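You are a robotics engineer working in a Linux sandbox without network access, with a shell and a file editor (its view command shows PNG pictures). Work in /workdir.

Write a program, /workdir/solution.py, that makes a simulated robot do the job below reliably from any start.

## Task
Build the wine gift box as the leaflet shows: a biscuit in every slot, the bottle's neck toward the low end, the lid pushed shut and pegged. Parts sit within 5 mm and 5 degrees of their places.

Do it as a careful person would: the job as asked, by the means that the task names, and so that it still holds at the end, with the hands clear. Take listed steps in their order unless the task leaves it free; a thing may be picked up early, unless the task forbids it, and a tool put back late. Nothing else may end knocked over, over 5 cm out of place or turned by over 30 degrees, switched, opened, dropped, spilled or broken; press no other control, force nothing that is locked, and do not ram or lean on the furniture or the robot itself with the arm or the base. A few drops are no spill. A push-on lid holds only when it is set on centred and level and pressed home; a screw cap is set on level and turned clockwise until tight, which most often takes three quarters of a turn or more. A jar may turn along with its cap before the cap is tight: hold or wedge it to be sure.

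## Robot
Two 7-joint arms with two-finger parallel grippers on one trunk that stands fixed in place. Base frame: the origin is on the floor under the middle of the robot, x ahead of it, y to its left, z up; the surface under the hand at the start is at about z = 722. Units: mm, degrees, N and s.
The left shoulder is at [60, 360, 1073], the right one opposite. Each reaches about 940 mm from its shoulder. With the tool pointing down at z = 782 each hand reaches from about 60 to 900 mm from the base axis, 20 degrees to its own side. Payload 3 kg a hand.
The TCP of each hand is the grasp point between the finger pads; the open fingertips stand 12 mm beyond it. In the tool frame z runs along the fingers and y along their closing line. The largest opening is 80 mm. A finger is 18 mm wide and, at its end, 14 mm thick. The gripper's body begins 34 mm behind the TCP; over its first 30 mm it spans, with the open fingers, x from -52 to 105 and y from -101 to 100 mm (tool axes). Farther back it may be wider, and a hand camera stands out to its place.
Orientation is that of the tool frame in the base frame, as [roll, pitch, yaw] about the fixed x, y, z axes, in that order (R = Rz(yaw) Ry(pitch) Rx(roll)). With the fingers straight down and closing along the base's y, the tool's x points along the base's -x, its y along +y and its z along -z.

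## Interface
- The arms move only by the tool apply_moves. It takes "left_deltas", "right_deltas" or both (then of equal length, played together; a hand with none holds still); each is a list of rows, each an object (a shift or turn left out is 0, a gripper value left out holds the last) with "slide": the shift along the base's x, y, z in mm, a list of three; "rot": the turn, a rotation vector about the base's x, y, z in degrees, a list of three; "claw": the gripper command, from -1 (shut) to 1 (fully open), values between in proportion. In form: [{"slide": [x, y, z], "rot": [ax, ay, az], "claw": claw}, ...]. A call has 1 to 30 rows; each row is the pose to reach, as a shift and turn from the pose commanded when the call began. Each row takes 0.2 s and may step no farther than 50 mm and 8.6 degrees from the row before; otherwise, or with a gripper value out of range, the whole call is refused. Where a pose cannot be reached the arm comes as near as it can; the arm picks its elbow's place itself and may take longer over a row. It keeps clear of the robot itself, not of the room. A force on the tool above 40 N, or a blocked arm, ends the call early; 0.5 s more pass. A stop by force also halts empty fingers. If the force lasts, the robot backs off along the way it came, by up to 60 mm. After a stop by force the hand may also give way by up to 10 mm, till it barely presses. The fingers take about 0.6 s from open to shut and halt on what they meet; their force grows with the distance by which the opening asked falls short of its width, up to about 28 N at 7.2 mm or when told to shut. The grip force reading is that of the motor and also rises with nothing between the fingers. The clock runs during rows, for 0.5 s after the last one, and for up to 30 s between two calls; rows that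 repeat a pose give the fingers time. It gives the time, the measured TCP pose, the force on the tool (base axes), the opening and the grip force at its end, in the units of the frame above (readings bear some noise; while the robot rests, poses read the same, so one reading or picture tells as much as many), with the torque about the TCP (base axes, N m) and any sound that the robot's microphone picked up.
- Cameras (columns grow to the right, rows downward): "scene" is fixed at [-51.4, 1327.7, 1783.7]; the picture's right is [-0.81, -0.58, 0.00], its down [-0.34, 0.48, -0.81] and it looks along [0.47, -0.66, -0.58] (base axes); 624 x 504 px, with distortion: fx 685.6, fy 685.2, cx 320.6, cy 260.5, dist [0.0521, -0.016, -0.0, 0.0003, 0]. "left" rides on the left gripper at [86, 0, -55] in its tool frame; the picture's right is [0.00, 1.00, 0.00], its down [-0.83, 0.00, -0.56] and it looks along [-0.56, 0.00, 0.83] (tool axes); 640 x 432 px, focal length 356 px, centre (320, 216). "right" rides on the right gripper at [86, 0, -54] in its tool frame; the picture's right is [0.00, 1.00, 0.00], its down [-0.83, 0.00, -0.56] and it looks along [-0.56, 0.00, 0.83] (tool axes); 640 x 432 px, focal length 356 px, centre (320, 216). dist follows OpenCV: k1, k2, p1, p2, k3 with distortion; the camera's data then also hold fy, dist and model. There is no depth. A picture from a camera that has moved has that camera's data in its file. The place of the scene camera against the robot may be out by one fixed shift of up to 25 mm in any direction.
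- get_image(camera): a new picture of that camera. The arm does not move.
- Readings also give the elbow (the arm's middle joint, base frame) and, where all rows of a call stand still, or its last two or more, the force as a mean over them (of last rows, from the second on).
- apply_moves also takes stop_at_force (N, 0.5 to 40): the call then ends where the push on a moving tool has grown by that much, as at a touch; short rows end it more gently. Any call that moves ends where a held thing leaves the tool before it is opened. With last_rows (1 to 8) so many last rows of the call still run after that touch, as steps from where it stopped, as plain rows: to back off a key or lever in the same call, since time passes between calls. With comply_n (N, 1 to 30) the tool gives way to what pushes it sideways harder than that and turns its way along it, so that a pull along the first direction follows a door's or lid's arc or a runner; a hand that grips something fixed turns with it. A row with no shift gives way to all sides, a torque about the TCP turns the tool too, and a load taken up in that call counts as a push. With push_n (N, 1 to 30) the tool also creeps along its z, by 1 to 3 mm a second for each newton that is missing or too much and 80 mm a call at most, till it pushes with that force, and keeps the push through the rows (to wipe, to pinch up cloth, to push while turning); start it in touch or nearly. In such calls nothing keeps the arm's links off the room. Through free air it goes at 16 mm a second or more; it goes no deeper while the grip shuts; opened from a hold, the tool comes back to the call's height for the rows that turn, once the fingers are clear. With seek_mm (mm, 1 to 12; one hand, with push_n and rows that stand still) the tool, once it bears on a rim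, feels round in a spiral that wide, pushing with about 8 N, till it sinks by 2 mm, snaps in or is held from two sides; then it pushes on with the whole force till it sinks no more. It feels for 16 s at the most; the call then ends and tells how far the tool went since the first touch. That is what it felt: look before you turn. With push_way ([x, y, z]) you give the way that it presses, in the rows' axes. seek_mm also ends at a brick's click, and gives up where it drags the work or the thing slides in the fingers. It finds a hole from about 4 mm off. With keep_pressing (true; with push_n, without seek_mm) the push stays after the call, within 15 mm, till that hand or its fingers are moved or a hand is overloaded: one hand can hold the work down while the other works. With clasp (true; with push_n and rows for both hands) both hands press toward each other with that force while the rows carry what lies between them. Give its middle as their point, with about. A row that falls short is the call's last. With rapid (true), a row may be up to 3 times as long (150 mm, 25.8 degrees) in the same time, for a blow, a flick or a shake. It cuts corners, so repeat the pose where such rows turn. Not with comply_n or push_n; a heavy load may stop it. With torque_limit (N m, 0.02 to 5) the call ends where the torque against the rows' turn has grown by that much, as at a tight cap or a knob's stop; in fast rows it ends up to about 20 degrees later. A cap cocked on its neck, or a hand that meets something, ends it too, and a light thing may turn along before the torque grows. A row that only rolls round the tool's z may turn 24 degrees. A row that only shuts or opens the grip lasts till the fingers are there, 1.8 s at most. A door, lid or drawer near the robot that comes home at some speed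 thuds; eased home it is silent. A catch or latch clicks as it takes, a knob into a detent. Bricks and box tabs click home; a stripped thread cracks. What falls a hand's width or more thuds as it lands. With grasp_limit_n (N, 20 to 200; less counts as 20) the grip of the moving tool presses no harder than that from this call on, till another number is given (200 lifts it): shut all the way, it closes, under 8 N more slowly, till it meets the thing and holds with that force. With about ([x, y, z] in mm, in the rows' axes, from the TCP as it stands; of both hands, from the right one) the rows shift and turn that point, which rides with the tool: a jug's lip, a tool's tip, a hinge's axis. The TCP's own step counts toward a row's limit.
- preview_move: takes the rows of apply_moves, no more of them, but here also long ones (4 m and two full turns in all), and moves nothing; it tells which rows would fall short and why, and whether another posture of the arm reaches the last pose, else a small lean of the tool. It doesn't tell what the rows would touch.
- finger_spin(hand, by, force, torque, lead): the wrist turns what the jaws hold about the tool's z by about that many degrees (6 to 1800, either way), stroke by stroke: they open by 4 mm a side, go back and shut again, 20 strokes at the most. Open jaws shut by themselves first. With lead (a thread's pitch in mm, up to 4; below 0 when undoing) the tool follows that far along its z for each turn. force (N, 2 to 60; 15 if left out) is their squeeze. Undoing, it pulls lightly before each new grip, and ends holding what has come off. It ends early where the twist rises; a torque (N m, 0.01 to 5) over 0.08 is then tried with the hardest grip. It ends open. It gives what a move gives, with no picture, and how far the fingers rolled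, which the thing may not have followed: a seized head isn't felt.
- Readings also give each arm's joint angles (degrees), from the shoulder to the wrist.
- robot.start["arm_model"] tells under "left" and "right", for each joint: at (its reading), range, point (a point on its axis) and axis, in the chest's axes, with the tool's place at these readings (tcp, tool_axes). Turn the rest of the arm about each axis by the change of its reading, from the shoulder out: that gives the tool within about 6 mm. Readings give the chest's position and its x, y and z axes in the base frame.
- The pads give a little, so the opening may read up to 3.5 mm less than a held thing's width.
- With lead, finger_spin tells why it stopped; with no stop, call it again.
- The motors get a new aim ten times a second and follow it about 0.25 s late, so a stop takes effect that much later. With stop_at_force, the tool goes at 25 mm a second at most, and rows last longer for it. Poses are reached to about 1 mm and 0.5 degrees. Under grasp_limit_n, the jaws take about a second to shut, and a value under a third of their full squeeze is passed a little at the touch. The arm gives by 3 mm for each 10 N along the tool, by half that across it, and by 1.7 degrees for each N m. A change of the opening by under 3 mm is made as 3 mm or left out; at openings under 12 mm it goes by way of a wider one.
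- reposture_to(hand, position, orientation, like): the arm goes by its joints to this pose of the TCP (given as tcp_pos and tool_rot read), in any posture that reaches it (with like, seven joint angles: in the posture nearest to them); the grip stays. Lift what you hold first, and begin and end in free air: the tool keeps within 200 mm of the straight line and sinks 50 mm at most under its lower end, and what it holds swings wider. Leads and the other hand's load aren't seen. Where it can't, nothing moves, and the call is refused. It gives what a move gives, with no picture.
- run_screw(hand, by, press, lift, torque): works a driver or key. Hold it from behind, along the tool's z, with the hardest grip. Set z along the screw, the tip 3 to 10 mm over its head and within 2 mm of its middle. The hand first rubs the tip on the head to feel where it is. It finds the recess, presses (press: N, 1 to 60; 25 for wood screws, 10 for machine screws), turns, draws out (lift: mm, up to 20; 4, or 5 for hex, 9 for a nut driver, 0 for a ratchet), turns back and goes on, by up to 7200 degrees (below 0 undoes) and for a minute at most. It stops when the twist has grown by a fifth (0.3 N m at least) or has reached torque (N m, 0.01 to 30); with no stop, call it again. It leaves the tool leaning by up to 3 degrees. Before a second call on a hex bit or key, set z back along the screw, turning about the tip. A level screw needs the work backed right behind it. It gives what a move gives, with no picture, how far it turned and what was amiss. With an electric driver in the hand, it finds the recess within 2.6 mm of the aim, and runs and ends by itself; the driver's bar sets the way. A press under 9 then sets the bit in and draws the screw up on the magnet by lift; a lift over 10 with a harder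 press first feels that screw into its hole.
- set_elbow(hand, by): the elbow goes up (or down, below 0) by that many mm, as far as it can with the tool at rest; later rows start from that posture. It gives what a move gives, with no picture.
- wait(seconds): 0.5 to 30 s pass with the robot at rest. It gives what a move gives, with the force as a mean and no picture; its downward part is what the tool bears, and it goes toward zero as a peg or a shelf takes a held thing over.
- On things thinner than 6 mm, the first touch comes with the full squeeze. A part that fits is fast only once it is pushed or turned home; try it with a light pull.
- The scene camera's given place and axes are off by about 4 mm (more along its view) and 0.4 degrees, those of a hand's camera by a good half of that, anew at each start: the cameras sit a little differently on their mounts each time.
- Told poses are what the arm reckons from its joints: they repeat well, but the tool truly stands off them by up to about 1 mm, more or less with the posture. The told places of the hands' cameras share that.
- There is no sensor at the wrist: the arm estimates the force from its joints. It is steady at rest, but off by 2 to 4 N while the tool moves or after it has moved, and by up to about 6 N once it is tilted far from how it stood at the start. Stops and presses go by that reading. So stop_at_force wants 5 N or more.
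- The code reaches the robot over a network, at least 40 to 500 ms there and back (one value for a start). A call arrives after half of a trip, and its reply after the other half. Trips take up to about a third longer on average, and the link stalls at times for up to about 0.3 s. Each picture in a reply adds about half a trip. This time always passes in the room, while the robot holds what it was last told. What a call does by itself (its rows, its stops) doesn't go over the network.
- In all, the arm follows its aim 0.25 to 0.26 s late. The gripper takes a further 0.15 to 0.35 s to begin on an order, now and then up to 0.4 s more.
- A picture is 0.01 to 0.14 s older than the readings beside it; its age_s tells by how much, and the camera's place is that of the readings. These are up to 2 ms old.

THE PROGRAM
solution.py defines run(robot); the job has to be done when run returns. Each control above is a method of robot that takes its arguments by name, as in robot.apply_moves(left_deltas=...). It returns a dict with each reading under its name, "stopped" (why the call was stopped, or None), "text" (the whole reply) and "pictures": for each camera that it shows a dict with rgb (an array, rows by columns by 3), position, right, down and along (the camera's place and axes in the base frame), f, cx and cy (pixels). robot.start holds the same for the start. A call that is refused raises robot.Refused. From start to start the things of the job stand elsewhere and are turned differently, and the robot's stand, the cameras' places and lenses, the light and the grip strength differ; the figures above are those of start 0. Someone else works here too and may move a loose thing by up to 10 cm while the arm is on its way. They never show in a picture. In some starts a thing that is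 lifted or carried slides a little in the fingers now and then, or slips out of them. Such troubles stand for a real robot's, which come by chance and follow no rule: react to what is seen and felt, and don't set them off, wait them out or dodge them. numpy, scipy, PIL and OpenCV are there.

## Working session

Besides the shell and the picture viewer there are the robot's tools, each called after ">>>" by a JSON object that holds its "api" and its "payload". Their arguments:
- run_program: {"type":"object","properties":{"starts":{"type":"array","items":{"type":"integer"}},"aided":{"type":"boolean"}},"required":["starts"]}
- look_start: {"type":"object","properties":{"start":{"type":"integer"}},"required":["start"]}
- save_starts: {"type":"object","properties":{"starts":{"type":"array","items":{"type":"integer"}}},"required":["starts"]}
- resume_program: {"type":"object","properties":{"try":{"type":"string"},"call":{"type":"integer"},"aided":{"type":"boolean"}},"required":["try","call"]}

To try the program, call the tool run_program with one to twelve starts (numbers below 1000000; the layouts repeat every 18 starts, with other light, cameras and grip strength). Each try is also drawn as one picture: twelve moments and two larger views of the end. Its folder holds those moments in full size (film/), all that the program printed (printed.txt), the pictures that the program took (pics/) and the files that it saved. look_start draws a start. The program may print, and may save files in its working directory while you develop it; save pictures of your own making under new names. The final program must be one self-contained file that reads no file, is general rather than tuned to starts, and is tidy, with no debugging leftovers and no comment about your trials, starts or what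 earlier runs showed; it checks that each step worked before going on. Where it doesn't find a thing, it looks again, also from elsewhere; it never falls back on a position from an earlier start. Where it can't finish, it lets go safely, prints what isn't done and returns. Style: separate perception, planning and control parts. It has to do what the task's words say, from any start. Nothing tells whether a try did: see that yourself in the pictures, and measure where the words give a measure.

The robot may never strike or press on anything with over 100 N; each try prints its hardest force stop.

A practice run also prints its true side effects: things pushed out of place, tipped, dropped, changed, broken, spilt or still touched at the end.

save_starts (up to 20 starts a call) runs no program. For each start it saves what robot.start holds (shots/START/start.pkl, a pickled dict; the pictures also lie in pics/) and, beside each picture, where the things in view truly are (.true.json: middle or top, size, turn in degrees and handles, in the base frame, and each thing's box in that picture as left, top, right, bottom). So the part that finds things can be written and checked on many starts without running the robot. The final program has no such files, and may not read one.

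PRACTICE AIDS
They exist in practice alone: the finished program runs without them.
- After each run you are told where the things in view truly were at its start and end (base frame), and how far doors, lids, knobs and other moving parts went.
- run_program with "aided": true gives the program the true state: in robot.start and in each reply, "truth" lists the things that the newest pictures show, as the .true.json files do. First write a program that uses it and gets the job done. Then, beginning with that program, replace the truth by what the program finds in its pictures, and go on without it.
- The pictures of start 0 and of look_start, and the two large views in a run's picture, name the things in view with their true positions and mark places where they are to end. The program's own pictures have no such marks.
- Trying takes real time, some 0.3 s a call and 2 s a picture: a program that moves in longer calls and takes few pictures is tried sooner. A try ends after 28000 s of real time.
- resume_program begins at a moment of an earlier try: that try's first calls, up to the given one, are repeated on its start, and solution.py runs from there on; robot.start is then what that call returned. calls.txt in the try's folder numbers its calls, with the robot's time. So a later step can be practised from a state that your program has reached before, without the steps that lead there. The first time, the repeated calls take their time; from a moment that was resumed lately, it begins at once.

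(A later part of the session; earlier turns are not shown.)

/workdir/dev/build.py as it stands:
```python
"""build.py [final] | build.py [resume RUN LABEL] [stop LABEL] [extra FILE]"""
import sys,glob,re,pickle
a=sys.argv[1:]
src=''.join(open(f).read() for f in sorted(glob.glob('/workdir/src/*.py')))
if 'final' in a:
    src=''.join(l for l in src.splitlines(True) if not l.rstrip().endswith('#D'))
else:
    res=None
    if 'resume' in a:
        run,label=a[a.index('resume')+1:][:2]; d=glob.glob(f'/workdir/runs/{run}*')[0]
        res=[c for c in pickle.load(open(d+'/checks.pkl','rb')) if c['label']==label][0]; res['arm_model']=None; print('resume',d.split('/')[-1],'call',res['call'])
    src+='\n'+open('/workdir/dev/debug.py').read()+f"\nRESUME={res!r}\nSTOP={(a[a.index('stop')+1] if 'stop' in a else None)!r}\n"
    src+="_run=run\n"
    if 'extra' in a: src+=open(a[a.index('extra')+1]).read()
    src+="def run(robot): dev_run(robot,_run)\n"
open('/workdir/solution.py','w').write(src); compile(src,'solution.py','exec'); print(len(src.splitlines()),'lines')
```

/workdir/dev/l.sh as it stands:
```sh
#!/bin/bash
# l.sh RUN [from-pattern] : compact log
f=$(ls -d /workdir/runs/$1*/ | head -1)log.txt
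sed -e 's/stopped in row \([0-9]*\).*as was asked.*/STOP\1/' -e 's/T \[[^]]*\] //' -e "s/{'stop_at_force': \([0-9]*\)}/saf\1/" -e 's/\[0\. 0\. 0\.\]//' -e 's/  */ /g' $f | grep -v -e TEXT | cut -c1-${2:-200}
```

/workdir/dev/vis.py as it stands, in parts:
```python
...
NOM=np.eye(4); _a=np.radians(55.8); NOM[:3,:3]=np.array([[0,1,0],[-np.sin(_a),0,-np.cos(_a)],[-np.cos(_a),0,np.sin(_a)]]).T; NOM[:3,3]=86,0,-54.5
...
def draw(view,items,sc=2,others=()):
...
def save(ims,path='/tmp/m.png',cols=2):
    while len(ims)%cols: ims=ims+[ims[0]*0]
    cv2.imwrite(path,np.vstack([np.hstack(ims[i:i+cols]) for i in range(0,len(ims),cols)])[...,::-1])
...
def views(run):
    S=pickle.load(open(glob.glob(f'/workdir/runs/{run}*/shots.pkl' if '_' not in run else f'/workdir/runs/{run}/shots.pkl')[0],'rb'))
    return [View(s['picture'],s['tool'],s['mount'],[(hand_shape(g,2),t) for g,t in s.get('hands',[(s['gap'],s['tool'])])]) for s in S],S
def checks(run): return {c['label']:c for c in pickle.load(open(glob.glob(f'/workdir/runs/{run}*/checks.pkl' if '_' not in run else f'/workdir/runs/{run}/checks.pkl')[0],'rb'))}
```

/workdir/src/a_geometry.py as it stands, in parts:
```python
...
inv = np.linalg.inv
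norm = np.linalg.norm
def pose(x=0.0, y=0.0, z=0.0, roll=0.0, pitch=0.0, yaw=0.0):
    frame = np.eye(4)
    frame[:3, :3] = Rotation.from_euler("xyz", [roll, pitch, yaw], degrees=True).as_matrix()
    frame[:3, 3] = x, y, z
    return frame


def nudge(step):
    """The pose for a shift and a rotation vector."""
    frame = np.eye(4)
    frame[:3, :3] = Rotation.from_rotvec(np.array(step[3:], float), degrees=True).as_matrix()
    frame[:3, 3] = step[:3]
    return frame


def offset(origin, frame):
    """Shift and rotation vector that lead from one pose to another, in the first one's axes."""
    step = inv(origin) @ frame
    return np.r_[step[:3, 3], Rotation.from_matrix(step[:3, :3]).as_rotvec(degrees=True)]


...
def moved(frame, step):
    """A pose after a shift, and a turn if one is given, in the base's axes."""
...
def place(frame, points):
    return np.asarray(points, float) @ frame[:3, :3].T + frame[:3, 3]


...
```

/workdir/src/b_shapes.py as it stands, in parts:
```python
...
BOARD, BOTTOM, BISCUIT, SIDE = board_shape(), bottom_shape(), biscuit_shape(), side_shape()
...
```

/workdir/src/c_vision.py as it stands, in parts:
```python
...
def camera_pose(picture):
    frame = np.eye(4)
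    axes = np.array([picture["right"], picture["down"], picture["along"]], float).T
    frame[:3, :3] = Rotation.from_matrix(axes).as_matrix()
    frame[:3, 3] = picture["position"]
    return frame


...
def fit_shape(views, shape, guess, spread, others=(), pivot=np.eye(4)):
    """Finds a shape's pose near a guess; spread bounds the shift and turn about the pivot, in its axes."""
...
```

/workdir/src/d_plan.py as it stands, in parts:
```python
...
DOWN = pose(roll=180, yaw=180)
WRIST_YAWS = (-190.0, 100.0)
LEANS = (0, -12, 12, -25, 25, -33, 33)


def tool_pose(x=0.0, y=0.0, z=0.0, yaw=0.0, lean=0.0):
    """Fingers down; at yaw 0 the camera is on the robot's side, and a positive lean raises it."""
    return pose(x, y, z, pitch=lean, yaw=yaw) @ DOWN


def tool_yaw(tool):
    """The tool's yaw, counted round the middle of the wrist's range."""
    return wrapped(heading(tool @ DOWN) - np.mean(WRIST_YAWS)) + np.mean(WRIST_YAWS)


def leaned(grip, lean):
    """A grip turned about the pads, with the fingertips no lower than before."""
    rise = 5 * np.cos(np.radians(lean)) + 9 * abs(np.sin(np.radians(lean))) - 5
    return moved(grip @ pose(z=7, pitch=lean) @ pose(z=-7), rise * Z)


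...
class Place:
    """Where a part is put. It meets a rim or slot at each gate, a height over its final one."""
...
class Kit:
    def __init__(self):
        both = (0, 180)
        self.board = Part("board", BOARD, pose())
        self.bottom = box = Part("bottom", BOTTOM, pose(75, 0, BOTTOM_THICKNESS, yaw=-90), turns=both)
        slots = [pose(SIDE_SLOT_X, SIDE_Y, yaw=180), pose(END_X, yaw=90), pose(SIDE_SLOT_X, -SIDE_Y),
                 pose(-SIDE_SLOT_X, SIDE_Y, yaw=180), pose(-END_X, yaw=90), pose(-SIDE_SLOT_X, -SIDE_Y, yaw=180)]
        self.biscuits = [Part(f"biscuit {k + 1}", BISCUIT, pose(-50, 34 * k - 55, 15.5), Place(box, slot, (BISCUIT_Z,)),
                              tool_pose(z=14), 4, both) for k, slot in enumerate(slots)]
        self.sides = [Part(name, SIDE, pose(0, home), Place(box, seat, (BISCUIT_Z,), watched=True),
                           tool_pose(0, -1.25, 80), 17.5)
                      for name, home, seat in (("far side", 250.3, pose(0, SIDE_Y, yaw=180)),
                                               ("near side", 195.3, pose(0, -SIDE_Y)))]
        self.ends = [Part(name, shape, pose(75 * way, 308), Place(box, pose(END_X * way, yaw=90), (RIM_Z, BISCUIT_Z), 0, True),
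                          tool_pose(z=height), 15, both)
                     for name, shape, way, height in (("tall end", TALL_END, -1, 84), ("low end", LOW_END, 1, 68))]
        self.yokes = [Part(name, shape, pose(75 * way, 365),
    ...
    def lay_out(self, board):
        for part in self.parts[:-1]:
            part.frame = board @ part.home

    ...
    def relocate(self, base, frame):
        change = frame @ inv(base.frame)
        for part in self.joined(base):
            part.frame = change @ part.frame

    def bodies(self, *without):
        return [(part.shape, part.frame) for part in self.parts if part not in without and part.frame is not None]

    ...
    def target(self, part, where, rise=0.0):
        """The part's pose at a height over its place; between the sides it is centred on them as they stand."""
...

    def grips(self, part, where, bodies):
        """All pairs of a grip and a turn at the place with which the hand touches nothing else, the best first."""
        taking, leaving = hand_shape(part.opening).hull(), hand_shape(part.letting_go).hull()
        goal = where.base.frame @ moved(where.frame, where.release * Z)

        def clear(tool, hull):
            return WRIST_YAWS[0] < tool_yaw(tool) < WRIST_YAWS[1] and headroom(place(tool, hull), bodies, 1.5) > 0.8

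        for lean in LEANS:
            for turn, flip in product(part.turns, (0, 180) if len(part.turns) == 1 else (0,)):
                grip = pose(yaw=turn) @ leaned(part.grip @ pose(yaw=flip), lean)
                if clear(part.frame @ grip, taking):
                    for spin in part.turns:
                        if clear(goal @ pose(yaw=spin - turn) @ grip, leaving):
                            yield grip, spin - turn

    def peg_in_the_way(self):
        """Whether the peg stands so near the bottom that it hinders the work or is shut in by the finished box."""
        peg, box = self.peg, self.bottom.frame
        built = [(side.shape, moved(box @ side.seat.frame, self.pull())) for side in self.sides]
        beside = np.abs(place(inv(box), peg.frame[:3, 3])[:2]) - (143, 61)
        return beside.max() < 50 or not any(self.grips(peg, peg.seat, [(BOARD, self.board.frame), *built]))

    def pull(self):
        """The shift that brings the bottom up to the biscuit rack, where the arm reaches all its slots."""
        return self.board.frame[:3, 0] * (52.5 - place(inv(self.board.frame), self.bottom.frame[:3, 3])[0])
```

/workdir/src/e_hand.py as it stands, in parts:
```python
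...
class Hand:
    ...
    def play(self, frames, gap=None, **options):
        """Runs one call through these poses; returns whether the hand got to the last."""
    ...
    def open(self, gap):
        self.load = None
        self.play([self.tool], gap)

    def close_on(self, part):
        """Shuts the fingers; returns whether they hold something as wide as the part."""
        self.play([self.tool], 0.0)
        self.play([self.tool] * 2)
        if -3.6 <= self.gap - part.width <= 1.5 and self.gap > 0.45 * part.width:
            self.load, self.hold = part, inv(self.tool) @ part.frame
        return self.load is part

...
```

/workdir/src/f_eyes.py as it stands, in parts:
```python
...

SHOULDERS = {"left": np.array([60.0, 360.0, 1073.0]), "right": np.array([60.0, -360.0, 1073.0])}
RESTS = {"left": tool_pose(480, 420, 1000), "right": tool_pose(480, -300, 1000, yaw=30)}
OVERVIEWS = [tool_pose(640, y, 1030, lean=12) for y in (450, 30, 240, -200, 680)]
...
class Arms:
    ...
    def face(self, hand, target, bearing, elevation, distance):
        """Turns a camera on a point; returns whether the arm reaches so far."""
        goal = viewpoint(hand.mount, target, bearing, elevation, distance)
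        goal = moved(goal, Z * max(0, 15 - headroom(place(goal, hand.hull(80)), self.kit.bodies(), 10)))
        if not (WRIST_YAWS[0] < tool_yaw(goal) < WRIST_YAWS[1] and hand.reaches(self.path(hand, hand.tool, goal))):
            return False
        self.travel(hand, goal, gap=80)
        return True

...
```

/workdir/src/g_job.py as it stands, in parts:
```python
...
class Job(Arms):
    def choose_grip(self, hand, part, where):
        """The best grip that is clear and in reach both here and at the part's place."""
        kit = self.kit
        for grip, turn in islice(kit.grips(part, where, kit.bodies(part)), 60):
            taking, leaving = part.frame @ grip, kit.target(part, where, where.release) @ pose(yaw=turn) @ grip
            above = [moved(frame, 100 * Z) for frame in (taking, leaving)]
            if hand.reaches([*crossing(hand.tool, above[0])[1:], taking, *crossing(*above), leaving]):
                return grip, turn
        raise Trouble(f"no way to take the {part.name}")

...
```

View /tmp/m.png

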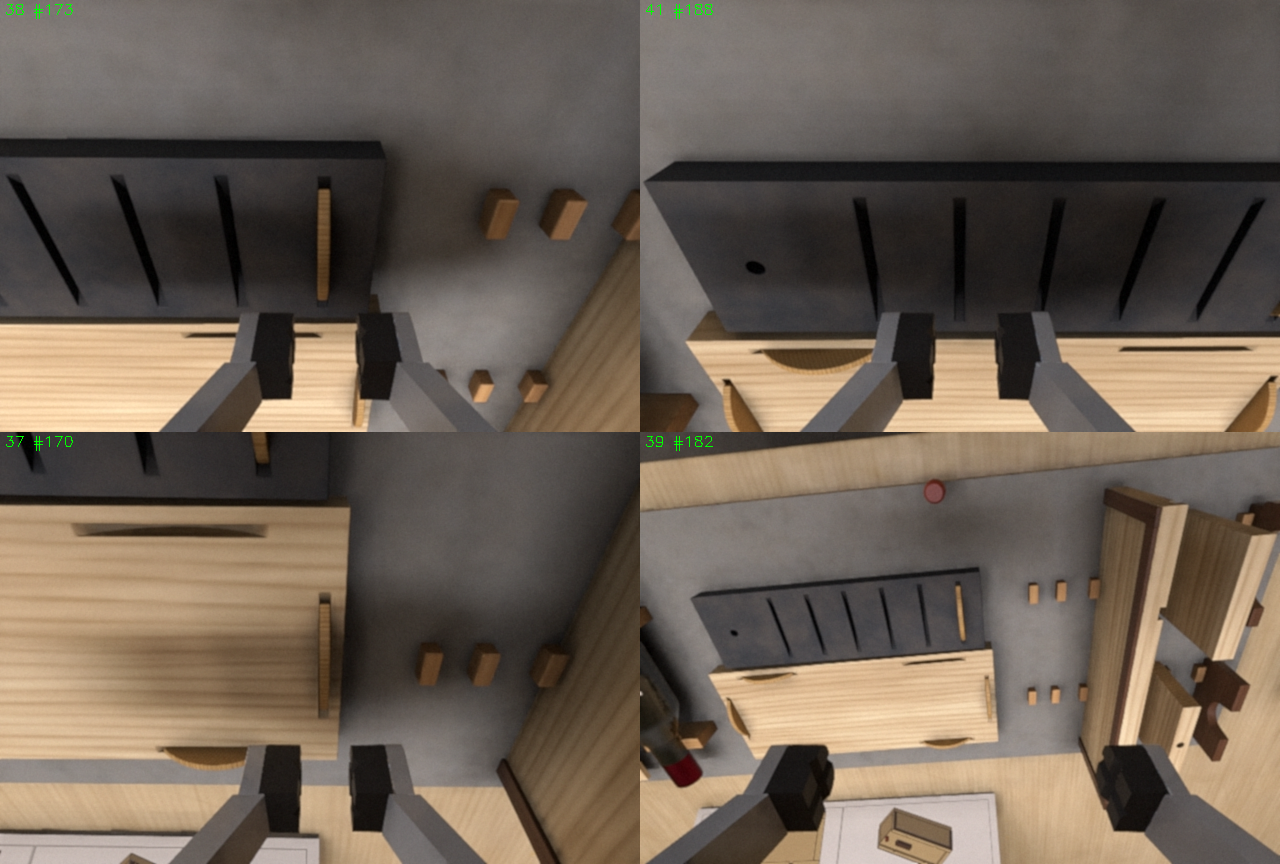

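```bash
cd /workdir && python3 - <<'E'
import re
def sub(f,a,b,n=1):
    s=open(f).read(); assert s.count(a)>=1,(f,a); open(f,'w').write(s.replace(a,b,n))
d='src/d_plan.py'
sub(d,'''LEANS = (0, -12, 12, -25, 25, -33, 33)
''','''LEANS = (0, -12, 12, -25, 25, -33, 33, 42)
SHOULDERS = {"left": np.array([60.0, 360.0, 1073.0]), "right": np.array([60.0, -360.0, 1073.0])}
ARM_LENGTH, WRIST_BEHIND, WRIST_ASIDE = 713.0, 207.0, 88.0
''')
sub(d,'''def leaned(grip''','''def within_reach(arm, tool):
    """Whether the wrist is near enough to the shoulder, and within its range of turning."""
    shoulder = place(inv(tool), SHOULDERS[arm])
    stretch = np.hypot(shoulder[2] + WRIST_BEHIND, norm(shoulder[:2]) - WRIST_ASIDE)
    return stretch < ARM_LENGTH and WRIST_YAWS[0] < tool_yaw(tool) < WRIST_YAWS[1]


def leaned(grip''')
sub(d,'''    def grips(self, part, where, bodies):''','''    def grips(self, arm, part, where, bodies):''')
sub(d,'''            return WRIST_YAWS[0] < tool_yaw(tool) < WRIST_YAWS[1] and headroom''','''            return within_reach(arm, tool) and headroom''')
sub(d,'''not any(self.grips(peg, peg.seat,''','''not any(self.grips("left", peg, peg.seat,''')
sub(d,'tool_pose(z=14), 4, both)','tool_pose(z=15), 4, both)')
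f='src/f_eyes.py'
sub(f,'''SHOULDERS = {"left": np.array([60.0, 360.0, 1073.0]), "right": np.array([60.0, -360.0, 1073.0])}
''','')
sub(f,'''if not (WRIST_YAWS[0] < tool_yaw(goal) < WRIST_YAWS[1] and''','''if not (within_reach(hand.name, goal) and''')
g='src/g_job.py'
sub(g,'islice(kit.grips(part, where, kit.bodies(part)), 60)','islice(kit.grips(hand.name, part, where, kit.bodies(part)), 40)')
e='src/e_hand.py'
sub(e,'''        self.play([self.tool], 0.0)
        self.play([self.tool] * 2)
''','''        any(self.play([self.tool], 0.0) for _ in range(3))
        self.play([self.tool] * 2)
''')
E
cat > /tmp/t.py <<'E'
import glob
for f in sorted(glob.glob('/workdir/src/[abcd]_*.py')): exec(open(f).read())
np.set_printoptions(suppress=True,precision=1)
k=Kit(); k.lay_out(pose(725,190,734))
for p in [(883,151),(673,56),(681,347),(600,200)]:
    k.lay_out(pose(725,190,734))
    k.peg.frame=pose(*p,734)
    print(p,k.peg_in_the_way())
    for g,t in islice(k.grips('left',k.peg,k.peg_holder,k.bodies(k.peg)),3):
        T=k.peg.frame@g@DOWN; print('  ',T[:3,3],Rotation.from_matrix(T[:3,:3]).as_euler('xyz',degrees=True),t)
k.lay_out(pose(725,190,734)); k.relocate(k.bottom,moved(k.bottom.frame,k.pull()))
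k.sides[1].frame=k.target(k.sides[1],k.parking[0])
for p in k.order:
    if p is k.lid:
        gs=list(islice(k.grips('right',p,Place(k.bottom,p.seat.frame@pose(270)),k.bodies(p)),2))
    else: gs=list(islice(k.grips('left',p,p.seat,k.bodies(p)),2))
    print(p.name,[( (p.frame@g@DOWN)[:3,3],Rotation.from_matrix((p.frame@g@DOWN)[:3,:3]).as_euler('xyz',degrees=True)[1:],t) for g,t in gs])
    p.frame=k.bottom.frame@p.seat.frame; p.seated=True
E
python3 /tmp/t.py
```

```text
(883, 151) True
   [880.  151.  767.7] [  0.  25. 180.] -150
   [880.  151.  767.7] [  0.  25. 180.] -240
   [880.  151.  767.7] [  0.  25. 180.] -120
(673, 56) False
   [673.  56. 765.] [ 0.  0. -0.] 0
   [673.  56. 765.] [ 0.  0. -0.] -30
   [673.  56. 765.] [ 0.  0. -0.] 30
(681, 347) False
   [681.  343.2 768. ] [  0.  33. -90.] 120
   [681.  343.2 768. ] [  0.  33. -90.] 30
   [681.  343.2 768. ] [  0.  33. -90.] 150
(600, 200) False
   [600. 200. 765.] [ 0.  0. -0.] 0
   [600. 200. 765.] [ 0.  0. -0.] -30
   [600. 200. 765.] [ 0.  0. -0.] 30
biscuit 1 [(array([672. , 135. , 767.2]), array([-25.,  -0.]), 180), (array([678. , 135. , 767.2]), array([25.,  0.]), 0)]
biscuit 2 [(array([675. , 169. , 764.5]), array([ 0., -0.]), 0), (array([675. , 169. , 764.5]), array([ 0., -0.]), 180)]
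biscuit 3 [(array([675. , 203. , 764.5]), array([ 0., -0.]), 0), (array([675. , 203. , 764.5]), array([ 0., -0.]), 180)]
biscuit 4 [(array([675. , 237. , 764.5]), array([ 0., -0.]), 0), (array([675. , 237. , 764.5]), array([ 0., -0.]), 180)]
biscuit 5 [(array([675. , 271. , 764.5]), array([ 0., -0.]), 0), (array([675. , 271. , 764.5]), array([ 0., -0.]), 180)]
biscuit 6 [(array([675. , 305. , 764.5]), array([ 0., -0.]), 0), (array([675. , 305. , 764.5]), array([ 0., -0.]), 180)]
far side [(array([725. , 439.1, 814. ]), array([ 0., -0.]), 0), (array([725. , 439.1, 814. ]), array([  0., 180.]), 0)]
near side [(array([680. , 668.8, 802. ]), array([ 0., -0.]), 0), (array([680. , 668.8, 802. ]), array([  0., 180.]), 0)]
tall end [(array([650., 498., 818.]), array([ 0., -0.]), 0), (array([650., 498., 818.]), array([ 0., -0.]), 180)]
low end [(array([800., 498., 802.]), array([ 0., -0.]), 0), (array([800., 498., 802.]), array([ 0., -0.]), 180)]
body yoke [(array([617., 555., 775.]), array([ 0., -0.]), 0), (array([617., 555., 775.]), array([ 0., -0.]), 180)]
neck yoke [(array([772., 555., 791.]), array([ 0., -0.]), 0), (array([772., 555., 791.]), array([ 0., -0.]), 180)]
bottle [(array([683., -25., 777.]), array([ 0., -0.]), 0), (array([683., -25., 777.]), array([  0., 180.]), 0)]
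lid [(array([ 791., -145.,  769.]), array([ 0., -0.]), 0), (array([ 791., -145.,  769.]), array([  0., 180.]), 0)]
peg [(array([600., 200., 765.]), array([ 0., -0.]), 0), (array([600., 200., 765.]), array([ 0., -0.]), -30)]
```

```bash
cd /workdir && python3 dev/build.py
```

```text
1429 lines
```

>>> {"api": "run_program", "payload": {"starts": [1,2], "aided": true}}

```text
start 1: the program ran to its end; ended at 287 s after 203 calls; force stops 0; side effects: none; picture: runs/013_start1/film.png
truly, at the start (base frame, mm): beech biscuit middle [675.0, 305.0, 749.0], turned 0.0 degrees; beech biscuit middle [675.0, 271.0, 749.0], turned 0.0 degrees; beech biscuit middle [675.0, 237.0, 749.0], turned 0.0 degrees; beech biscuit middle [675.0, 203.0, 749.0], turned 0.0 degrees; beech biscuit middle [675.0, 169.0, 749.0], turned 0.0 degrees; beech biscuit middle [675.0, 135.0, 749.0], turned 0.0 degrees; trimmed box side middle [725.0, 384.0, 779.0], turned 0.0 degrees; trimmed box side middle [725.0, 439.0, 779.0], turned 0.0 degrees; tall box end middle [650.0, 498.0, 779.0], turned 0.0 degrees; low box end middle [800.0, 498.0, 771.0], turned 0.0 degrees; walnut body yoke middle [650.0, 555.0, 754.0], turned 0.0 degrees; walnut neck yoke middle [800.0, 555.0, 761.0], turned 0.0 degrees; small wine bottle middle [725.0, -25.0, 769.0], turned 0.0 degrees; thin pine lid middle [725.0, -145.0, 759.0], turned 0.0 degrees; red lid peg middle [569.0, 295.0, 750.0], turned 144.0 degrees
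truly, at the end (base frame, mm): beech biscuit middle [724.0, 275.0, 751.0], turned 91.0 degrees; beech biscuit middle [777.0, 325.0, 751.0], turned 0.0 degrees; beech biscuit middle [724.0, 105.0, 751.0], turned -90.0 degrees; beech biscuit middle [778.0, 54.0, 751.0], turned 0.0 degrees; trimmed box side middle [679.0, 669.0, 767.0], turned 0.0 degrees; trimmed box side middle [832.0, 191.0, 797.0], turned 90.0 degrees; tall box end middle [650.0, 498.0, 779.0], turned 0.0 degrees; low box end middle [800.0, 498.0, 771.0], turned 0.0 degrees; walnut body yoke middle [650.0, 555.0, 754.0], turned 0.0 degrees; walnut neck yoke middle [800.0, 555.0, 761.0], turned 0.0 degrees; small wine bottle middle [725.0, -25.0, 769.0], turned 0.0 degrees; thin pine lid middle [725.0, -145.0, 759.0], turned 0.0 degrees; red lid peg middle [569.0, 295.0, 750.0], turned 144.0 degrees; slotted box bottom middle [777.0, 190.0, 743.0], turned -90.0 degrees; gift box parts board middle [725.0, 190.0, 743.0], turned -90.0 degrees; gift box leaflet middle [1054.0, 114.0, 855.0], turned -91.0 degrees
Traceback (most recent call last):
  File "solution.py", line 1420, in dev_run
    try: body(c)
         ~~~~^^^
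  File "solution.py", line 1361, in run
    step()
    ~~~~^^
  File "solution.py", line 1349, in <lambda>
    *[(part.name, lambda part=part: self.put(part, part.seat)) for part in kit.order[:-2]],
                                    ~~~~~~~~^^^^^^^^^^^^^^^^^
  File "solution.py", line 1241, in put
    if not self.sits_well(part, where, watched):
           ~~~~~~~~~~~~~~^^^^^^^^^^^^^^^^^^^^^^
  File "solution.py", line 1230, in sits_well
    views += [view] * self.register(view, where.base, 5)
             ~~~~~~~^~~~~~~~~~~~~~~~~~~~~~~~~~~~~~~~~~~~
TypeError: can't multiply sequence by non-int of type 'numpy.bool'

real 244 calls 203 pictures 51

start 2: the program ran to its end; ended at 325 s after 239 calls; force stops 0; side effects: none; picture: runs/013_start2/film.png
truly, at the start (base frame, mm): beech biscuit middle [675.0, 305.0, 749.0], turned 0.0 degrees; beech biscuit middle [675.0, 271.0, 749.0], turned 0.0 degrees; beech biscuit middle [675.0, 237.0, 749.0], turned 0.0 degrees; beech biscuit middle [675.0, 203.0, 749.0], turned 0.0 degrees; beech biscuit middle [675.0, 169.0, 749.0], turned 0.0 degrees; beech biscuit middle [675.0, 135.0, 749.0], turned 0.0 degrees; trimmed box side middle [725.0, 384.0, 779.0], turned 0.0 degrees; trimmed box side middle [725.0, 439.0, 779.0], turned 0.0 degrees; tall box end middle [650.0, 498.0, 779.0], turned 0.0 degrees; low box end middle [800.0, 498.0, 771.0], turned 0.0 degrees; walnut body yoke middle [650.0, 555.0, 754.0], turned 0.0 degrees; walnut neck yoke middle [800.0, 555.0, 761.0], turned 0.0 degrees; small wine bottle middle [725.0, -25.0, 769.0], turned 0.0 degrees; thin pine lid middle [725.0, -145.0, 759.0], turned 0.0 degrees; red lid peg middle [883.0, 151.0, 750.0], turned 0.0 degrees
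truly, at the end (base frame, mm): beech biscuit middle [723.0, 277.0, 751.0], turned 90.0 degrees; beech biscuit middle [776.0, 327.0, 751.0], turned 0.0 degrees; beech biscuit middle [723.0, 107.0, 751.0], turned -90.0 degrees; beech biscuit middle [776.0, 56.0, 751.0], turned 0.0 degrees; trimmed box side middle [683.0, 667.0, 767.0], turned 0.0 degrees; trimmed box side middle [832.0, 192.0, 797.0], turned 90.0 degrees; tall box end middle [650.0, 498.0, 779.0], turned 0.0 degrees; low box end middle [800.0, 498.0, 771.0], turned 0.0 degrees; walnut body yoke middle [650.0, 555.0, 754.0], turned 0.0 degrees; walnut neck yoke middle [800.0, 555.0, 761.0], turned 0.0 degrees; small wine bottle middle [725.0, -25.0, 769.0], turned 0.0 degrees; thin pine lid middle [725.0, -145.0, 759.0], turned 0.0 degrees; red lid peg middle [675.0, 90.0, 751.0], turned 179.0 degrees; slotted box bottom middle [777.0, 192.0, 743.0], turned -90.0 degrees; gift box parts board middle [725.0, 190.0, 743.0], turned -90.0 degrees; gift box leaflet middle [1052.0, 238.0, 855.0], turned -92.0 degrees
   caught far side 11.5
   caught far side 11.5
Traceback (most recent call last):
  File "solution.py", line 1420, in dev_run
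    try: body(c)
         ~~~~^^^
  File "solution.py", line 1361, in run
    step()
    ~~~~^^
  File "solution.py", line 1349, in <lambda>
    *[(part.name, lambda part=part: self.put(part, part.seat)) for part in kit.order[:-2]],
                                    ~~~~~~~~^^^^^^^^^^^^^^^^^
  File "solution.py", line 1241, in put
    if not self.sits_well(part, where, watched):
           ~~~~~~~~~~~~~~^^^^^^^^^^^^^^^^^^^^^^
  File "solution.py", line 1230, in sits_well
    views += [view] * self.register(view, where.base, 5)
             ~~~~~~~^~~~~~~~~~~~~~~~~~~~~~~~~~~~~~~~~~~~
TypeError: can't multiply sequence by non-int of type 'numpy.bool'

real 293 calls 239 pictures 60
```

```bash
cd /workdir && bash dev/l.sh 013_start2 180 | sed -n '/== biscuit_6/,$p' | grep -v '^ truth (7[0-9][0-9], 19[0-9], 743' | head -90
```

```text
== biscuit_6 at call 200 t=279.4 real 243
grip far side [726.69 440.21 813.63 0. -0. -0.27] 0
#202 t284.1 l n18 [ 3.13 162.36 33.79] [ 0. 0. -89.81] -0.012499999999999956 -> [726.3 440.3 848.4] lag [-0.4 0.1 -0.2] [-179.9 -0.1 -180. ] F [ 1.2 -1.3 0.9] gap 40.1 0.2 q4,7 98.
#203 picture 45 left
 fit far side [-0.42 -0.26 -0.51 0. -0. -0.23] doubt [0.38 0.04 0.25 0. 0. 0.05] 28/39
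 truth (683, 667, 767, 0, 0) (725, 439, 779, 0, 0)
#204 t285.3 l n2 [ -0.43 -0.25 -19.51] [ 0. 0. -0.3] -> [725.7 440. 829.1] lag [-0.6 0. -0. ] [-179.9 -0.1 179.5] F [ 1.3 -0.7 1.5] gap 40.1 0.1 q4,7 98.4 -1.2 
#205 t287.1 l n6 [ 0. 0. -16.] saf12 -> [726.4 439.6 813.4] lag [ 0.1 -0.4 0.3] [-179.9 0. 179.5] F [ 1.2 -0.7 0.9] gap 40.1 0.1 q4,7 97.8 -0.3 
#206 t288.2 l n1 [0. 0. 0.] -1.0 -> [726.4 439.5 813.4] lag [ 0.1 -0.5 0.3] [-179.9 0. 179.5] F [ 1.2 -0.8 1.1] gap 17.9 33.6 q4,7 97.9 -0.3 
#207 t289.2 l n2 [0. 0. 0.] -> [726.4 439.6 813.4] lag [ 0.1 -0.4 0.3] [-179.9 0. 179.5] F [ 1.8 -1. 0.8] gap 17.9 34.1 q4,7 97.9 -0.3 
#208 t290.8 l n5 [ 0. 0. 25.] -> [726.4 440. 837.7] lag [ 0.1 0. -0.4] [-179.9 -0.1 179.5] F [ 0.8 -0.4 -4. ] gap 17.9 34.3 q4,7 98.3 -0.7 
#209 t296.5 l n24 [ 104.73 -247.71 20.16] [-0. -0. 90.2] -> [830.5 192.5 857.6] lag [-0.5 0.3 -0.7] [-179.9 0. -90.5] F [ 0.3 -2.2 0. ] gap 17.9 34.2 q4,7 53.3 100.9 
#211 t300.8 r n16 [204.72 416.79 -95.5 ] [ 17.83 -32.41 -2.23] 1.0 -> [684.2 116.7 904. ] lag [-0.5 -0.1 -0.5] [ 179.8 36.7 -152.5] F [ 0.3 -1.2 1.9] gap 80.0 0.1 q4,7 95.5 17.6 
#212 picture 46 left
 fit bottom [-0.05 0.88 0.04 0. 0. 0.26] doubt [0.27 0.21 0.3 0. 0. 0.05] 49/54
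#213 picture 47 right
 fit register [-0.29 -2.11 -0.51 0.07 -0.02 0.27] doubt [0.07 0.19 0.16 0.09 0.08 0.09] 146/200
 held [ 0.93 1.02 -0.67 0.03 0.32 0.3 ] [0.12 0.07 0.1 0.15 0.06 0.07] 53/62
 truth (683, 667, 767, 0, 0) (830, 190, 824, 90, 0)
 miss [ 1.9 1.23 -10.63 0.32 0.03 0.57]
#214 t302.5 l n2 [1.9 1.23 0. ] [0.32 0.03 0.57] -> [832.4 193.8 858.3] lag [-0.5 0.3 0. ] [-179.9 0. -90. ] F [ 0.2 -1.3 -0.4] gap 17.9 33.6 q4,7 52.2 101.2 
#215 t304.0 l n5 [ 0. 0. -10.63] saf8 -> [832.5 193.9 847.5] lag [-0.4 0.4 -0.1] [-179.9 0. -90. ] F [ 0.9 -1.9 -0.1] gap 17.9 33.9 q4,7 52.0 101.2 
#216 picture 48 left
 fit bottom [-0.68 0.33 0.38 0. 0. 0.16] doubt [0.42 0.25 0.34 0. 0. 0.06] 46/54
#217 picture 49 right
 fit register [ 0.63 -0.15 -0.47 0.1 0.08 -0.05] doubt [0.07 0.2 0.16 0.09 0.08 0.09] 150/198
 held [-0.87 -0.07 -0.62 0.04 0.34 0.26] [0.13 0.08 0.1 0.14 0.06 0.1 ] 49/61
 truth (683, 667, 767, 0, 0) (832, 191, 813, 90, 0)
 miss [ 0.26 -0.02 -0.24 0.46 0.04 0.49]
#218 t305.6 l n2 [ 0.26 -0.02 0. ] [0.46 0.04 0.49] -> [832.7 193.8 847.7] lag [-0.5 0.3 0.1] [179.8 0.4 -89.5] F [ 1.1 -1.1 -0.1] gap 17.9 33.8 q4,7 50.9 101.9 
#219 t307.6 l n7 [ 0. 0. -10.24] saf8 -> [833.5 193.7 840.5] lag [0.3 0.2 3.1] [179.9 0.2 -89.5] F [-2.3 -0.6 5.4] gap 17.9 33.6 q4,7 50.3 101.7 
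>> caught far side 11.5
#220 t309.4 l n6 [ 0. 0. 13.] -> [832.5 193.6 850.1] lag [-0.7 0.1 -0.3] [180. 0.9 -89.5] F [ 0.1 -0.8 -2.2] gap 17.9 34.5 q4,7 51.4 102.1 
#221 picture 50 left
 fit bottom [ 0.79 -0.34 -0.69 0. -0. -0.3 ] doubt [0.26 0.22 0.29 0. 0. 0.06] 47/53
#222 picture 51 right
 fit register [-0.37 -0.16 0.52 -0.09 -0.09 0.2 ] doubt [0.07 0.19 0.16 0.1 0.08 0.09] 152/199
 held [ 1.49 -0.19 1.11 0.03 0.48 -0.05] [0.12 0.07 0.1 0.14 0.06 0.09] 53/62
 truth (683, 667, 767, 0, 0) (832, 191, 816, 91, 0)
 miss [-0.53 0.39 -2.55 0.44 0.03 -0.35]
#223 t310.9 l n2 [-0.53 0.39 0. ] [ 0.44 0.03 -0.35] -> [832.6 193.6 850.2] lag [-0. -0.2 -0.2] [180. 0.9 -89.5] F [ 0.1 -0.8 -2.2] gap 17.9 34.0 q4,7 51.4 102.1 
#224 t311.7 l n1 [ 0. 0. -2.55] saf8 -> [832.6 193.5 847.5] lag [-0. -0.3 -0.4] [180. 0.9 -89.5] F [ 0.3 -1. -0.7] gap 17.9 33.8 q4,7 51.3 102.1 
#225 t313.7 l n7 [ 0. 0. -10.] saf8 -> [833. 194.4 839.8] lag [0.4 0.6 1.9] [179.8 0.7 -89.5] F [-0.9 -0.7 4.7] gap 17.9 33.9 q4,7 50.4 101.9 
#226 picture 52 left
 fit bottom [-0.96 0.5 -0.59 0. -0. 0.21] doubt [0.3 0.24 0.28 0. 0. 0.07] 43/50
#227 picture 53 right
 fit register [ 0.89 -0.29 0.42 0.09 0.04 -0.16] doubt [0.07 0.2 0.18 0.11 0.09 0.09] 128/146
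 held [-1.81 0.12 -1.81 0.02 1.73 0.3 ] [0.14 0.09 0.11 0.15 0.06 0.1 ] 46/61
 truth (683, 667, 767, 0, 0) (833, 191, 805, 91, 1)
>> caught far side 11.5
#228 t315.5 l n3 [ 0. 0. 10.5] -> [832. 193.8 847.7] lag [-0.6 -0. -0.7] [179.8 1.4 -89.5] F [ 0.5 -1.4 -1.7] gap 17.9 33.8 q4,7 50.9 102.2 
#229 picture 54 left
 fit bottom [-0.24 -0.68 0.38 -0. 0. -0.49] doubt [0.48 0.28 0.37 0. 0. 0.06] 46/53
#230 picture 55 right
 fit register [ 0.24 0.48 -0.21 -0.04 -0.03 0.41] doubt [0.07 0.19 0.16 0.1 0.08 0.08] 153/199
 held [ 0.97 -0.06 2.44 0.04 -0.7 -0.42] [0.12 0.06 0.1 0.14 0.06 0.09] 54/62
 truth (683, 667, 767, 0, 0) (832, 191, 813, 91, 1)
 miss [-0.59 0.79 -0.14 0.97 0.07 -0.39]
#231 t317.2 l n2 [-0.59 0.79 0. ] [ 0.97 0.07 -0.39] -> [831.6 194.6 848.3] lag [-0.4 -0. -0.1] [180. 2. -90.] F [ 0.7 -0.7 -2.2] gap 17.9 34.3 q4,7 51.5 102.1 
#232 t319.1 l n7 [ 0. 0. -10.14] saf8 -> [831.9 194.7 838.1] lag [-0.1 0.1 -0.1] [180. 2. -90.] F [ 1.2 -2.1 -0.5] gap 17.9 34.3 q4,7 51.0 102.1 
#233 picture 56 left
 fit bottom [-1.03 -0.64 0.36 -0. 0. 0.32] doubt [0.86 0.46 0.55 0. 0. 0.07] 40/47
#234 picture 57 right
 fit register [ 1.13 0.8 -0.54 0.03 0.1 -0.21] doubt [0.08 0.23 0.2 0.12 0.1 0.1 ] 129/146
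 held [-1.42 0.18 -0.81 0.02 0.4 -0.08] [0.12 0.06 0.11 0.14 0.06 0.06] 53/74
 truth (683, 667, 767, 0, 0) (832, 192, 804, 90, 0)
#235 t321.3 l n5 [ 0. 0. -8.51] saf8 -> [831.8 194.7 831.5] lag [-0.2 0.1 1.8] [180. 2.1 -90. ] F [ 1.7 -2.3 4.2] gap 17.9 34.2 q4,7 50.6 102.1 
 short 1.7890941719824867
#236 t322.5 l n1 [0. 0. 0.] -0.3125 -> [831.9 194.5 829.3] lag [-0.1 -0.1 -0.4] [180. 2.1 -90. ] F [ 1.4 -1. 1.3] gap 27.9 0.0 q4,7 50.6 102.1 
#237 t324.6 l n8 [ 0. 0. 50.] -> [831.6 195. 879.8] lag [-0.4 0.4 0.1] [180. 2.1 -90. ] F [1.1 0.3 0.1] gap 27.9 0.1 q4,7 51.3 102.0 
#238 picture 58 left
 fit bottom [ 1.47 0.39 0.07 0. 0. -0.11] doubt [0.29 0.22 0.33 0. 0. 0.06] 49/54
#239 picture 59 right
 fit register [-1.51 -0.36 -0.05 0.04 -0.02 0.08] doubt [0.08 0.24 0.24 0.19 0.11 0.11] 111/126
>> Traceback (most recent call last):
 File "solution.py", line 1420, in dev_run
 try: body(c)
 ~~~~^^^
 File "solution.py", line 1361, in run
 step()
 ~~~~^^
 File "solution.py", line 1349, in <lambda>
 *[(part.name, lambda part=part: self.put(part, part.seat)) for part in kit.order[:-2]],
 ~~~~~~~~^^^^^^^^^^^^^^^^^
 File "solution.py", line 1241, in put
 if not self.sits_well(part, where, watched):
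 ~~~~~~~~~~~~~~^^^^^^^^^^^^^^^^^^^^^^
 File "solution.py", line 1230, in sits_well
 views += [view] * self.register(view, where.base, 5)
 ~~~~~~~^~~~~~~~~~~~~~~~~~~~~~~~~~~~~~~~~~~~
```

```bash
cd /workdir && cat > /tmp/t.py <<'E'
exec(open('/workdir/dev/vis.py').read())
for run in ('013_start1','013_start2'):
    V,S=views(run); C=checks(run)
    a,b=C['pull']['call'],C['biscuit_6']['call']
    idx=[i for i,s in enumerate(S) if a<=s['call']<=b and s['hand']=='left']
    D=np.array([offset(S[i]['tool']@NOM,camera_pose(S[i]['picture'])) for i in idx]); print('cam vs commanded sd',D.std(0))
    M=nudge(D.mean(0))
    A,B=[],[]
    bot=np.array(C['biscuit_6']['state']['parts']['bottom'][0])
    for i in idx:
        v=V[i]; oth=[(BISCUIT,S[i]['frames'][f'biscuit {k}']) for k in range(1,7)]
        f=fit_shape([v],BOTTOM,bot,(3,3,3,1,1,1),oth)
        if f.matched<40: continue
        A.append(offset(bot,f.frame))
        v.tool=camera_pose(S[i]['picture'])@inv(M)@inv(NOM)
        f=fit_shape([v],BOTTOM,bot,(3,3,3,1,1,1),oth); B.append(offset(bot,f.frame))
        print(i,A[-1],B[-1])
    print(len(A),np.std(A,0),np.std(B,0))
E
python3 /tmp/t.py
```

```text
cam vs commanded sd [0.82 0.7  0.7  0.09 0.12 0.12]
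17 [ 0.09 -0.23 -0.05  0.08 -0.09  0.03] [ 0.38 -0.02  0.02  0.11  0.03  0.06]
18 [0.08 0.82 0.17 0.29 0.15 0.54] [ 0.51  0.1  -0.1   0.04 -0.06  0.16]
19 [ 0.08  0.33  0.19  0.16 -0.02  0.07] [ 1.59  0.57  0.71  0.09 -0.03  0.05]
20 [ 1.06 -0.09  0.4  -0.01  0.1   0.14] [ 1.31  0.55  0.58 -0.1   0.    0.03]
21 [ 0.54 -0.17  0.63  0.    0.16  0.07] [ 1.73  0.45  0.87 -0.09  0.11  0.06]
22 [-0.83 -1.19 -0.03 -0.38 -0.21 -0.06] [-0.26 -0.96 -0.08 -0.31 -0.14 -0.24]
23 [ 0.16  0.23 -0.81  0.21 -0.06 -0.09] [ 0.67 -0.05 -0.1   0.34 -0.01 -0.04]
24 [ 0.22  0.08 -0.76  0.24  0.01 -0.22] [ 0.78  0.15 -0.23  0.34  0.06 -0.09]
25 [ 0.34 -0.47 -0.14  0.2   0.08  0.09] [ 0.62 -0.27  0.12  0.21  0.14 -0.03]
26 [ 0.5  -0.56 -0.14 -0.01  0.03 -0.08] [ 0.68 -0.62 -0.16 -0.12 -0.01 -0.07]
29 [-0.13 -0.21  0.68  0.14  0.01  0.12] [1.   0.38 0.63 0.03 0.06 0.04]
30 [ 0.2  -0.76  0.42 -0.31 -0.13  0.08] [ 0.85 -0.7   0.1  -0.2   0.04  0.03]
31 [ 0.54  0.88  0.19  0.06 -0.23  0.18] [ 1.72 -0.55  0.43 -0.12 -0.1  -0.  ]
32 [ 0.17  0.4   0.51 -0.06 -0.02  0.04] [ 1.24 -0.51  0.5  -0.22 -0.16  0.06]
33 [ 0.86  0.24  0.7   0.12 -0.23 -0.11] [ 1.6  -0.48  1.02 -0.02 -0.17  0.  ]
35 [ 0.27  0.78 -0.1  -0.02  0.06  0.21] [ 0.78  0.53 -0.33  0.2   0.06  0.02]
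36 [-0.28  0.43 -0.2   0.35 -0.07 -0.09] [ 0.77  0.42 -0.36  0.31 -0.04 -0.1 ]
37 [-0.13  0.09  0.43  0.02  0.03 -0.13] [ 0.7  -0.2   0.27 -0.04  0.02 -0.13]
41 [ 0.05  0.01  0.19 -0.12 -0.06 -0.01] [ 1.05 -0.84  0.28 -0.03 -0.06  0.04]
19 [0.4  0.53 0.42 0.18 0.11 0.16] [0.5  0.5  0.4  0.19 0.08 0.09]
cam vs commanded sd [0.69 0.74 0.53 0.16 0.11 0.13]
20 [ 0.46  0.71 -0.14  0.02  0.07 -0.47] [-0.12  0.84 -0.16  0.24  0.03 -0.5 ]
21 [ 1.84  1.49 -0.28  0.36  0.07 -0.39] [ 1.22  1.78  0.03  0.27  0.24 -0.24]
22 [ 0.19  1.73 -0.04 -0.01  0.14 -0.49] [ 0.22  1.12 -0.52  0.02  0.25 -0.52]
23 [ 0.83  1.82 -0.62  0.27 -0.12 -0.44] [-0.34  1.3  -0.55  0.08  0.04 -0.54]
24 [ 0.8   2.51 -1.04  0.13  0.06 -0.46] [-0.01  1.63 -0.51  0.02  0.21 -0.37]
25 [ 0.53  0.68 -0.59 -0.14 -0.06 -0.32] [ 0.36  1.08 -0.    0.04 -0.03 -0.43]
26 [ 0.49  1.81 -0.11  0.44  0.09 -0.21] [ 0.03  1.62  0.02  0.18  0.17 -0.3 ]
27 [ 0.09  1.87 -0.63  0.43  0.04 -0.26] [-0.09  1.71 -0.43  0.46  0.12 -0.37]
28 [-0.83  2.79  0.16  0.28  0.11 -0.58] [-1.51  1.53 -0.04  0.17  0.18 -0.3 ]
29 [-0.26  1.14  0.13  0.17 -0.04 -0.16] [-0.43  0.69 -0.01  0.03  0.05 -0.27]
32 [-0.17  2.34 -0.64 -0.03  0.01 -0.3 ] [-1.07  1.85 -0.6   0.1   0.11 -0.25]
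33 [ 0.36  1.17 -0.3  -0.18 -0.06 -0.13] [-0.38  0.75 -0.05  0.05  0.05 -0.29]
34 [-0.26  0.72 -0.19  0.2   0.06 -0.46] [-1.23  1.22 -0.21  0.29  0.02 -0.28]
35 [-0.25  0.79  0.26  0.26  0.05 -0.46] [-0.99  1.13 -0.07  0.28 -0.02 -0.3 ]
36 [ 0.12  0.99 -0.45  0.25  0.19 -0.06] [-0.76  1.35 -0.46  0.29  0.24 -0.23]
38 [-0.88  0.93 -0.84  0.25 -0.06 -0.12] [-1.08  0.73  0.07  0.11 -0.1  -0.24]
39 [-0.35  0.78 -0.56  0.28  0.02 -0.11] [-1.18  0.77 -0.57  0.36 -0.06 -0.24]
40 [-0.48  0.39 -0.07 -0.14  0.05 -0.2 ] [-1.12  0.54 -0.15  0.06 -0.01 -0.27]
44 [ 0.49 -0.03 -0.49  0.1   0.33 -0.01] [-0.61  0.53 -0.28  0.23  0.29 -0.01]
19 [0.63 0.74 0.35 0.18 0.1  0.17] [0.67 0.42 0.23 0.13 0.12 0.12]
```

```bash
cd /workdir && cat > dev/ov.py <<'E'
"""ov.py RUN idx... : pictures with the believed frames of the NEXT shot overlaid"""
exec(open('/workdir/dev/vis.py').read()); exec(open('/workdir/src/d_plan.py').read())
V,S=views(sys.argv[1]); K=Kit(); ims=[]
for i in map(int,sys.argv[2:]):
    fr=S[i]['frames']
    ims.append(draw(V[i],[(p.shape,fr[p.name]) for p in K.parts if fr[p.name] is not None],sc=1.5))
save(ims,cols=2 if len(ims)>1 else 1)
E
python3 dev/ov.py 013_start2 48 49 52 53; bash dev/l.sh 013_start1 180 | sed -n '/== biscuit_6/,$p' | grep -v '^ truth (7[0-9][0-9], 19[0-9], 743' | sed -n 11,45p
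```

```text
#185 t264.3 l n5 [ 0. 0. 25.] -> [724. 437.7 837.7] lag [-0.2 0. -0.4] [ 179.8 0. -180. ] F [ 0. -0.4 -1.8] gap 17.8 24.9 q4,7 98.9 3.7 
#186 t270.0 l n24 [ 107.7 -248.47 19.58] [-0. -0. 90.1] -> [832.3 189.4 857.1] lag [ 0.4 0.2 -0.5] [180. 0. -90.1] F [ 0.1 0.5 -2.1] gap 17.8 24.6 q4,7 51.4 103.2 
#188 t274.5 r n16 [206.33 411.47 -96.5 ] [ 17.97 -32.37 -1.84] 1.0 -> [685.9 111.8 903.2] lag [-0.4 0.3 -0.3] [-179.8 37. -151.8] F [-1.5 -2. -0.5] gap 79.9 0.1 q4,7 96.1 15.3 
#189 picture 43 left
 fit bottom [-0.31 -0.36 -0.08 -0. -0. -0.25] doubt [0.34 0.24 0.33 0. 0. 0.06] 53/54
#190 picture 44 right
 fit register [-5.8 2.43 0.09 0.05 0.23 0.32] doubt [0.08 0.2 0.17 0.1 0.08 0.09] 145/205
 held [-0.57 0.12 0.51 0.05 -0.04 -0.12] [0.12 0.06 0.1 0.14 0.06 0.07] 57/62
 truth (679, 669, 767, 0, 0) (832, 191, 823, 90, 0)
 miss [-0.24 -0.5 -9.58 -0.04 0.05 -0.23]
#191 t276.2 l n2 [-0.24 -0.5 0. ] [-0.04 0.05 -0.23] -> [831.4 189. 857.9] lag [-0.3 0.3 0.3] [180. 0. -90.1] F [ 0.2 -0.2 -2.2] gap 17.8 24.8 q4,7 51.9 103.3 
#192 t277.2 l n2 [ 0. 0. -9.58] saf8 -> [831.6 188.2 848.3] lag [-0.1 -0.5 0.2] [180. 0. -90.1] F [ 0.4 -0.3 -1.6] gap 17.8 25.0 q4,7 51.4 103.3 
#193 picture 45 left
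 fit bottom [-0.14 0.13 -0.11 -0. -0. 0.24] doubt [0.51 0.28 0.39 0. 0. 0.06] 48/54
#194 picture 46 right
 fit register [ 0.22 0.04 -0.15 0.01 0.14 -0.07] doubt [0.08 0.2 0.17 0.1 0.08 0.09] 143/205
 held [ 0.27 -0.05 -0.4 0.04 0.08 0.13] [0.13 0.06 0.1 0.14 0.06 0.08] 53/62
 truth (679, 669, 767, 0, 0) (832, 189, 814, 90, 0)
 miss [ 0.08 0.64 -0.51 0.08 0.04 0.36]
#195 t278.9 l n2 [0.08 0.64 0. ] [0.08 0.04 0.36] -> [831.9 189.5 847.5] lag [ 0.1 0.1 -0.6] [-180. 0. -89.6] F [ 0.4 -0.5 -1.5] gap 17.8 24.5 q4,7 51.5 103.6 
#196 t280.9 l n7 [ 0. 0. -10.51] saf8 -> [832.3 189.8 837.1] lag [ 0.5 0.4 -0.5] [-180. 0. -89.6] F [ 0.2 -0.3 -1.4] gap 17.8 24.5 q4,7 51.0 103.6 
#197 picture 47 left
 fit bottom [ 0.07 -0.58 0.21 -0. -0. -0.08] doubt [0.29 0.24 0.29 0. 0. 0.07] 46/50
#198 picture 48 right
 fit register [-0.09 0.56 -0.19 0. -0.01 0.05] doubt [0.08 0.2 0.18 0.12 0.08 0.09] 130/152
 held [-0.55 0.04 0.17 0.03 0.05 -0.12] [0.1 0.06 0.1 0.14 0.06 0.06] 62/73
 truth (679, 669, 767, 0, 0) (832, 191, 803, 90, 0)
#199 t283.1 l n5 [ 0. 0. -7.63] saf8 -> [832.3 189.4 831.3] lag [0.5 0. 1.4] [179.9 0. -89.7] F [0. 0.5 1.7] gap 17.8 24.5 q4,7 50.6 103.6 
 short 1.3714656017117952
#200 t284.1 l n1 [0. 0. 0.] -0.3125 -> [832. 189.6 830. ] lag [0.2 0.2 0.1] [179.9 0. -89.7] F [ 0.1 0. -0.2] gap 27.8 0.0 q4,7 50.8 103.6 
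#201 t286.3 l n8 [ 0. 0. 50.] -> [831.7 189.8 879.6] lag [-0.1 0.4 -0.3] [179.9 0. -89.7] F [-0.5 0.3 -0.1] gap 27.8 0.0 q4,7 51.5 103.5 
#202 picture 49 left
 fit bottom [ 0.21 0.4 -0.04 -0. -0. 0.02] doubt [0.32 0.25 0.39 0. 0. 0.06] 56/58
#203 picture 50 right
 fit register [-0.18 -0.32 0.07 0.03 0. 0.01] doubt [0.08 0.21 0.23 0.21 0.09 0.09] 118/132
```

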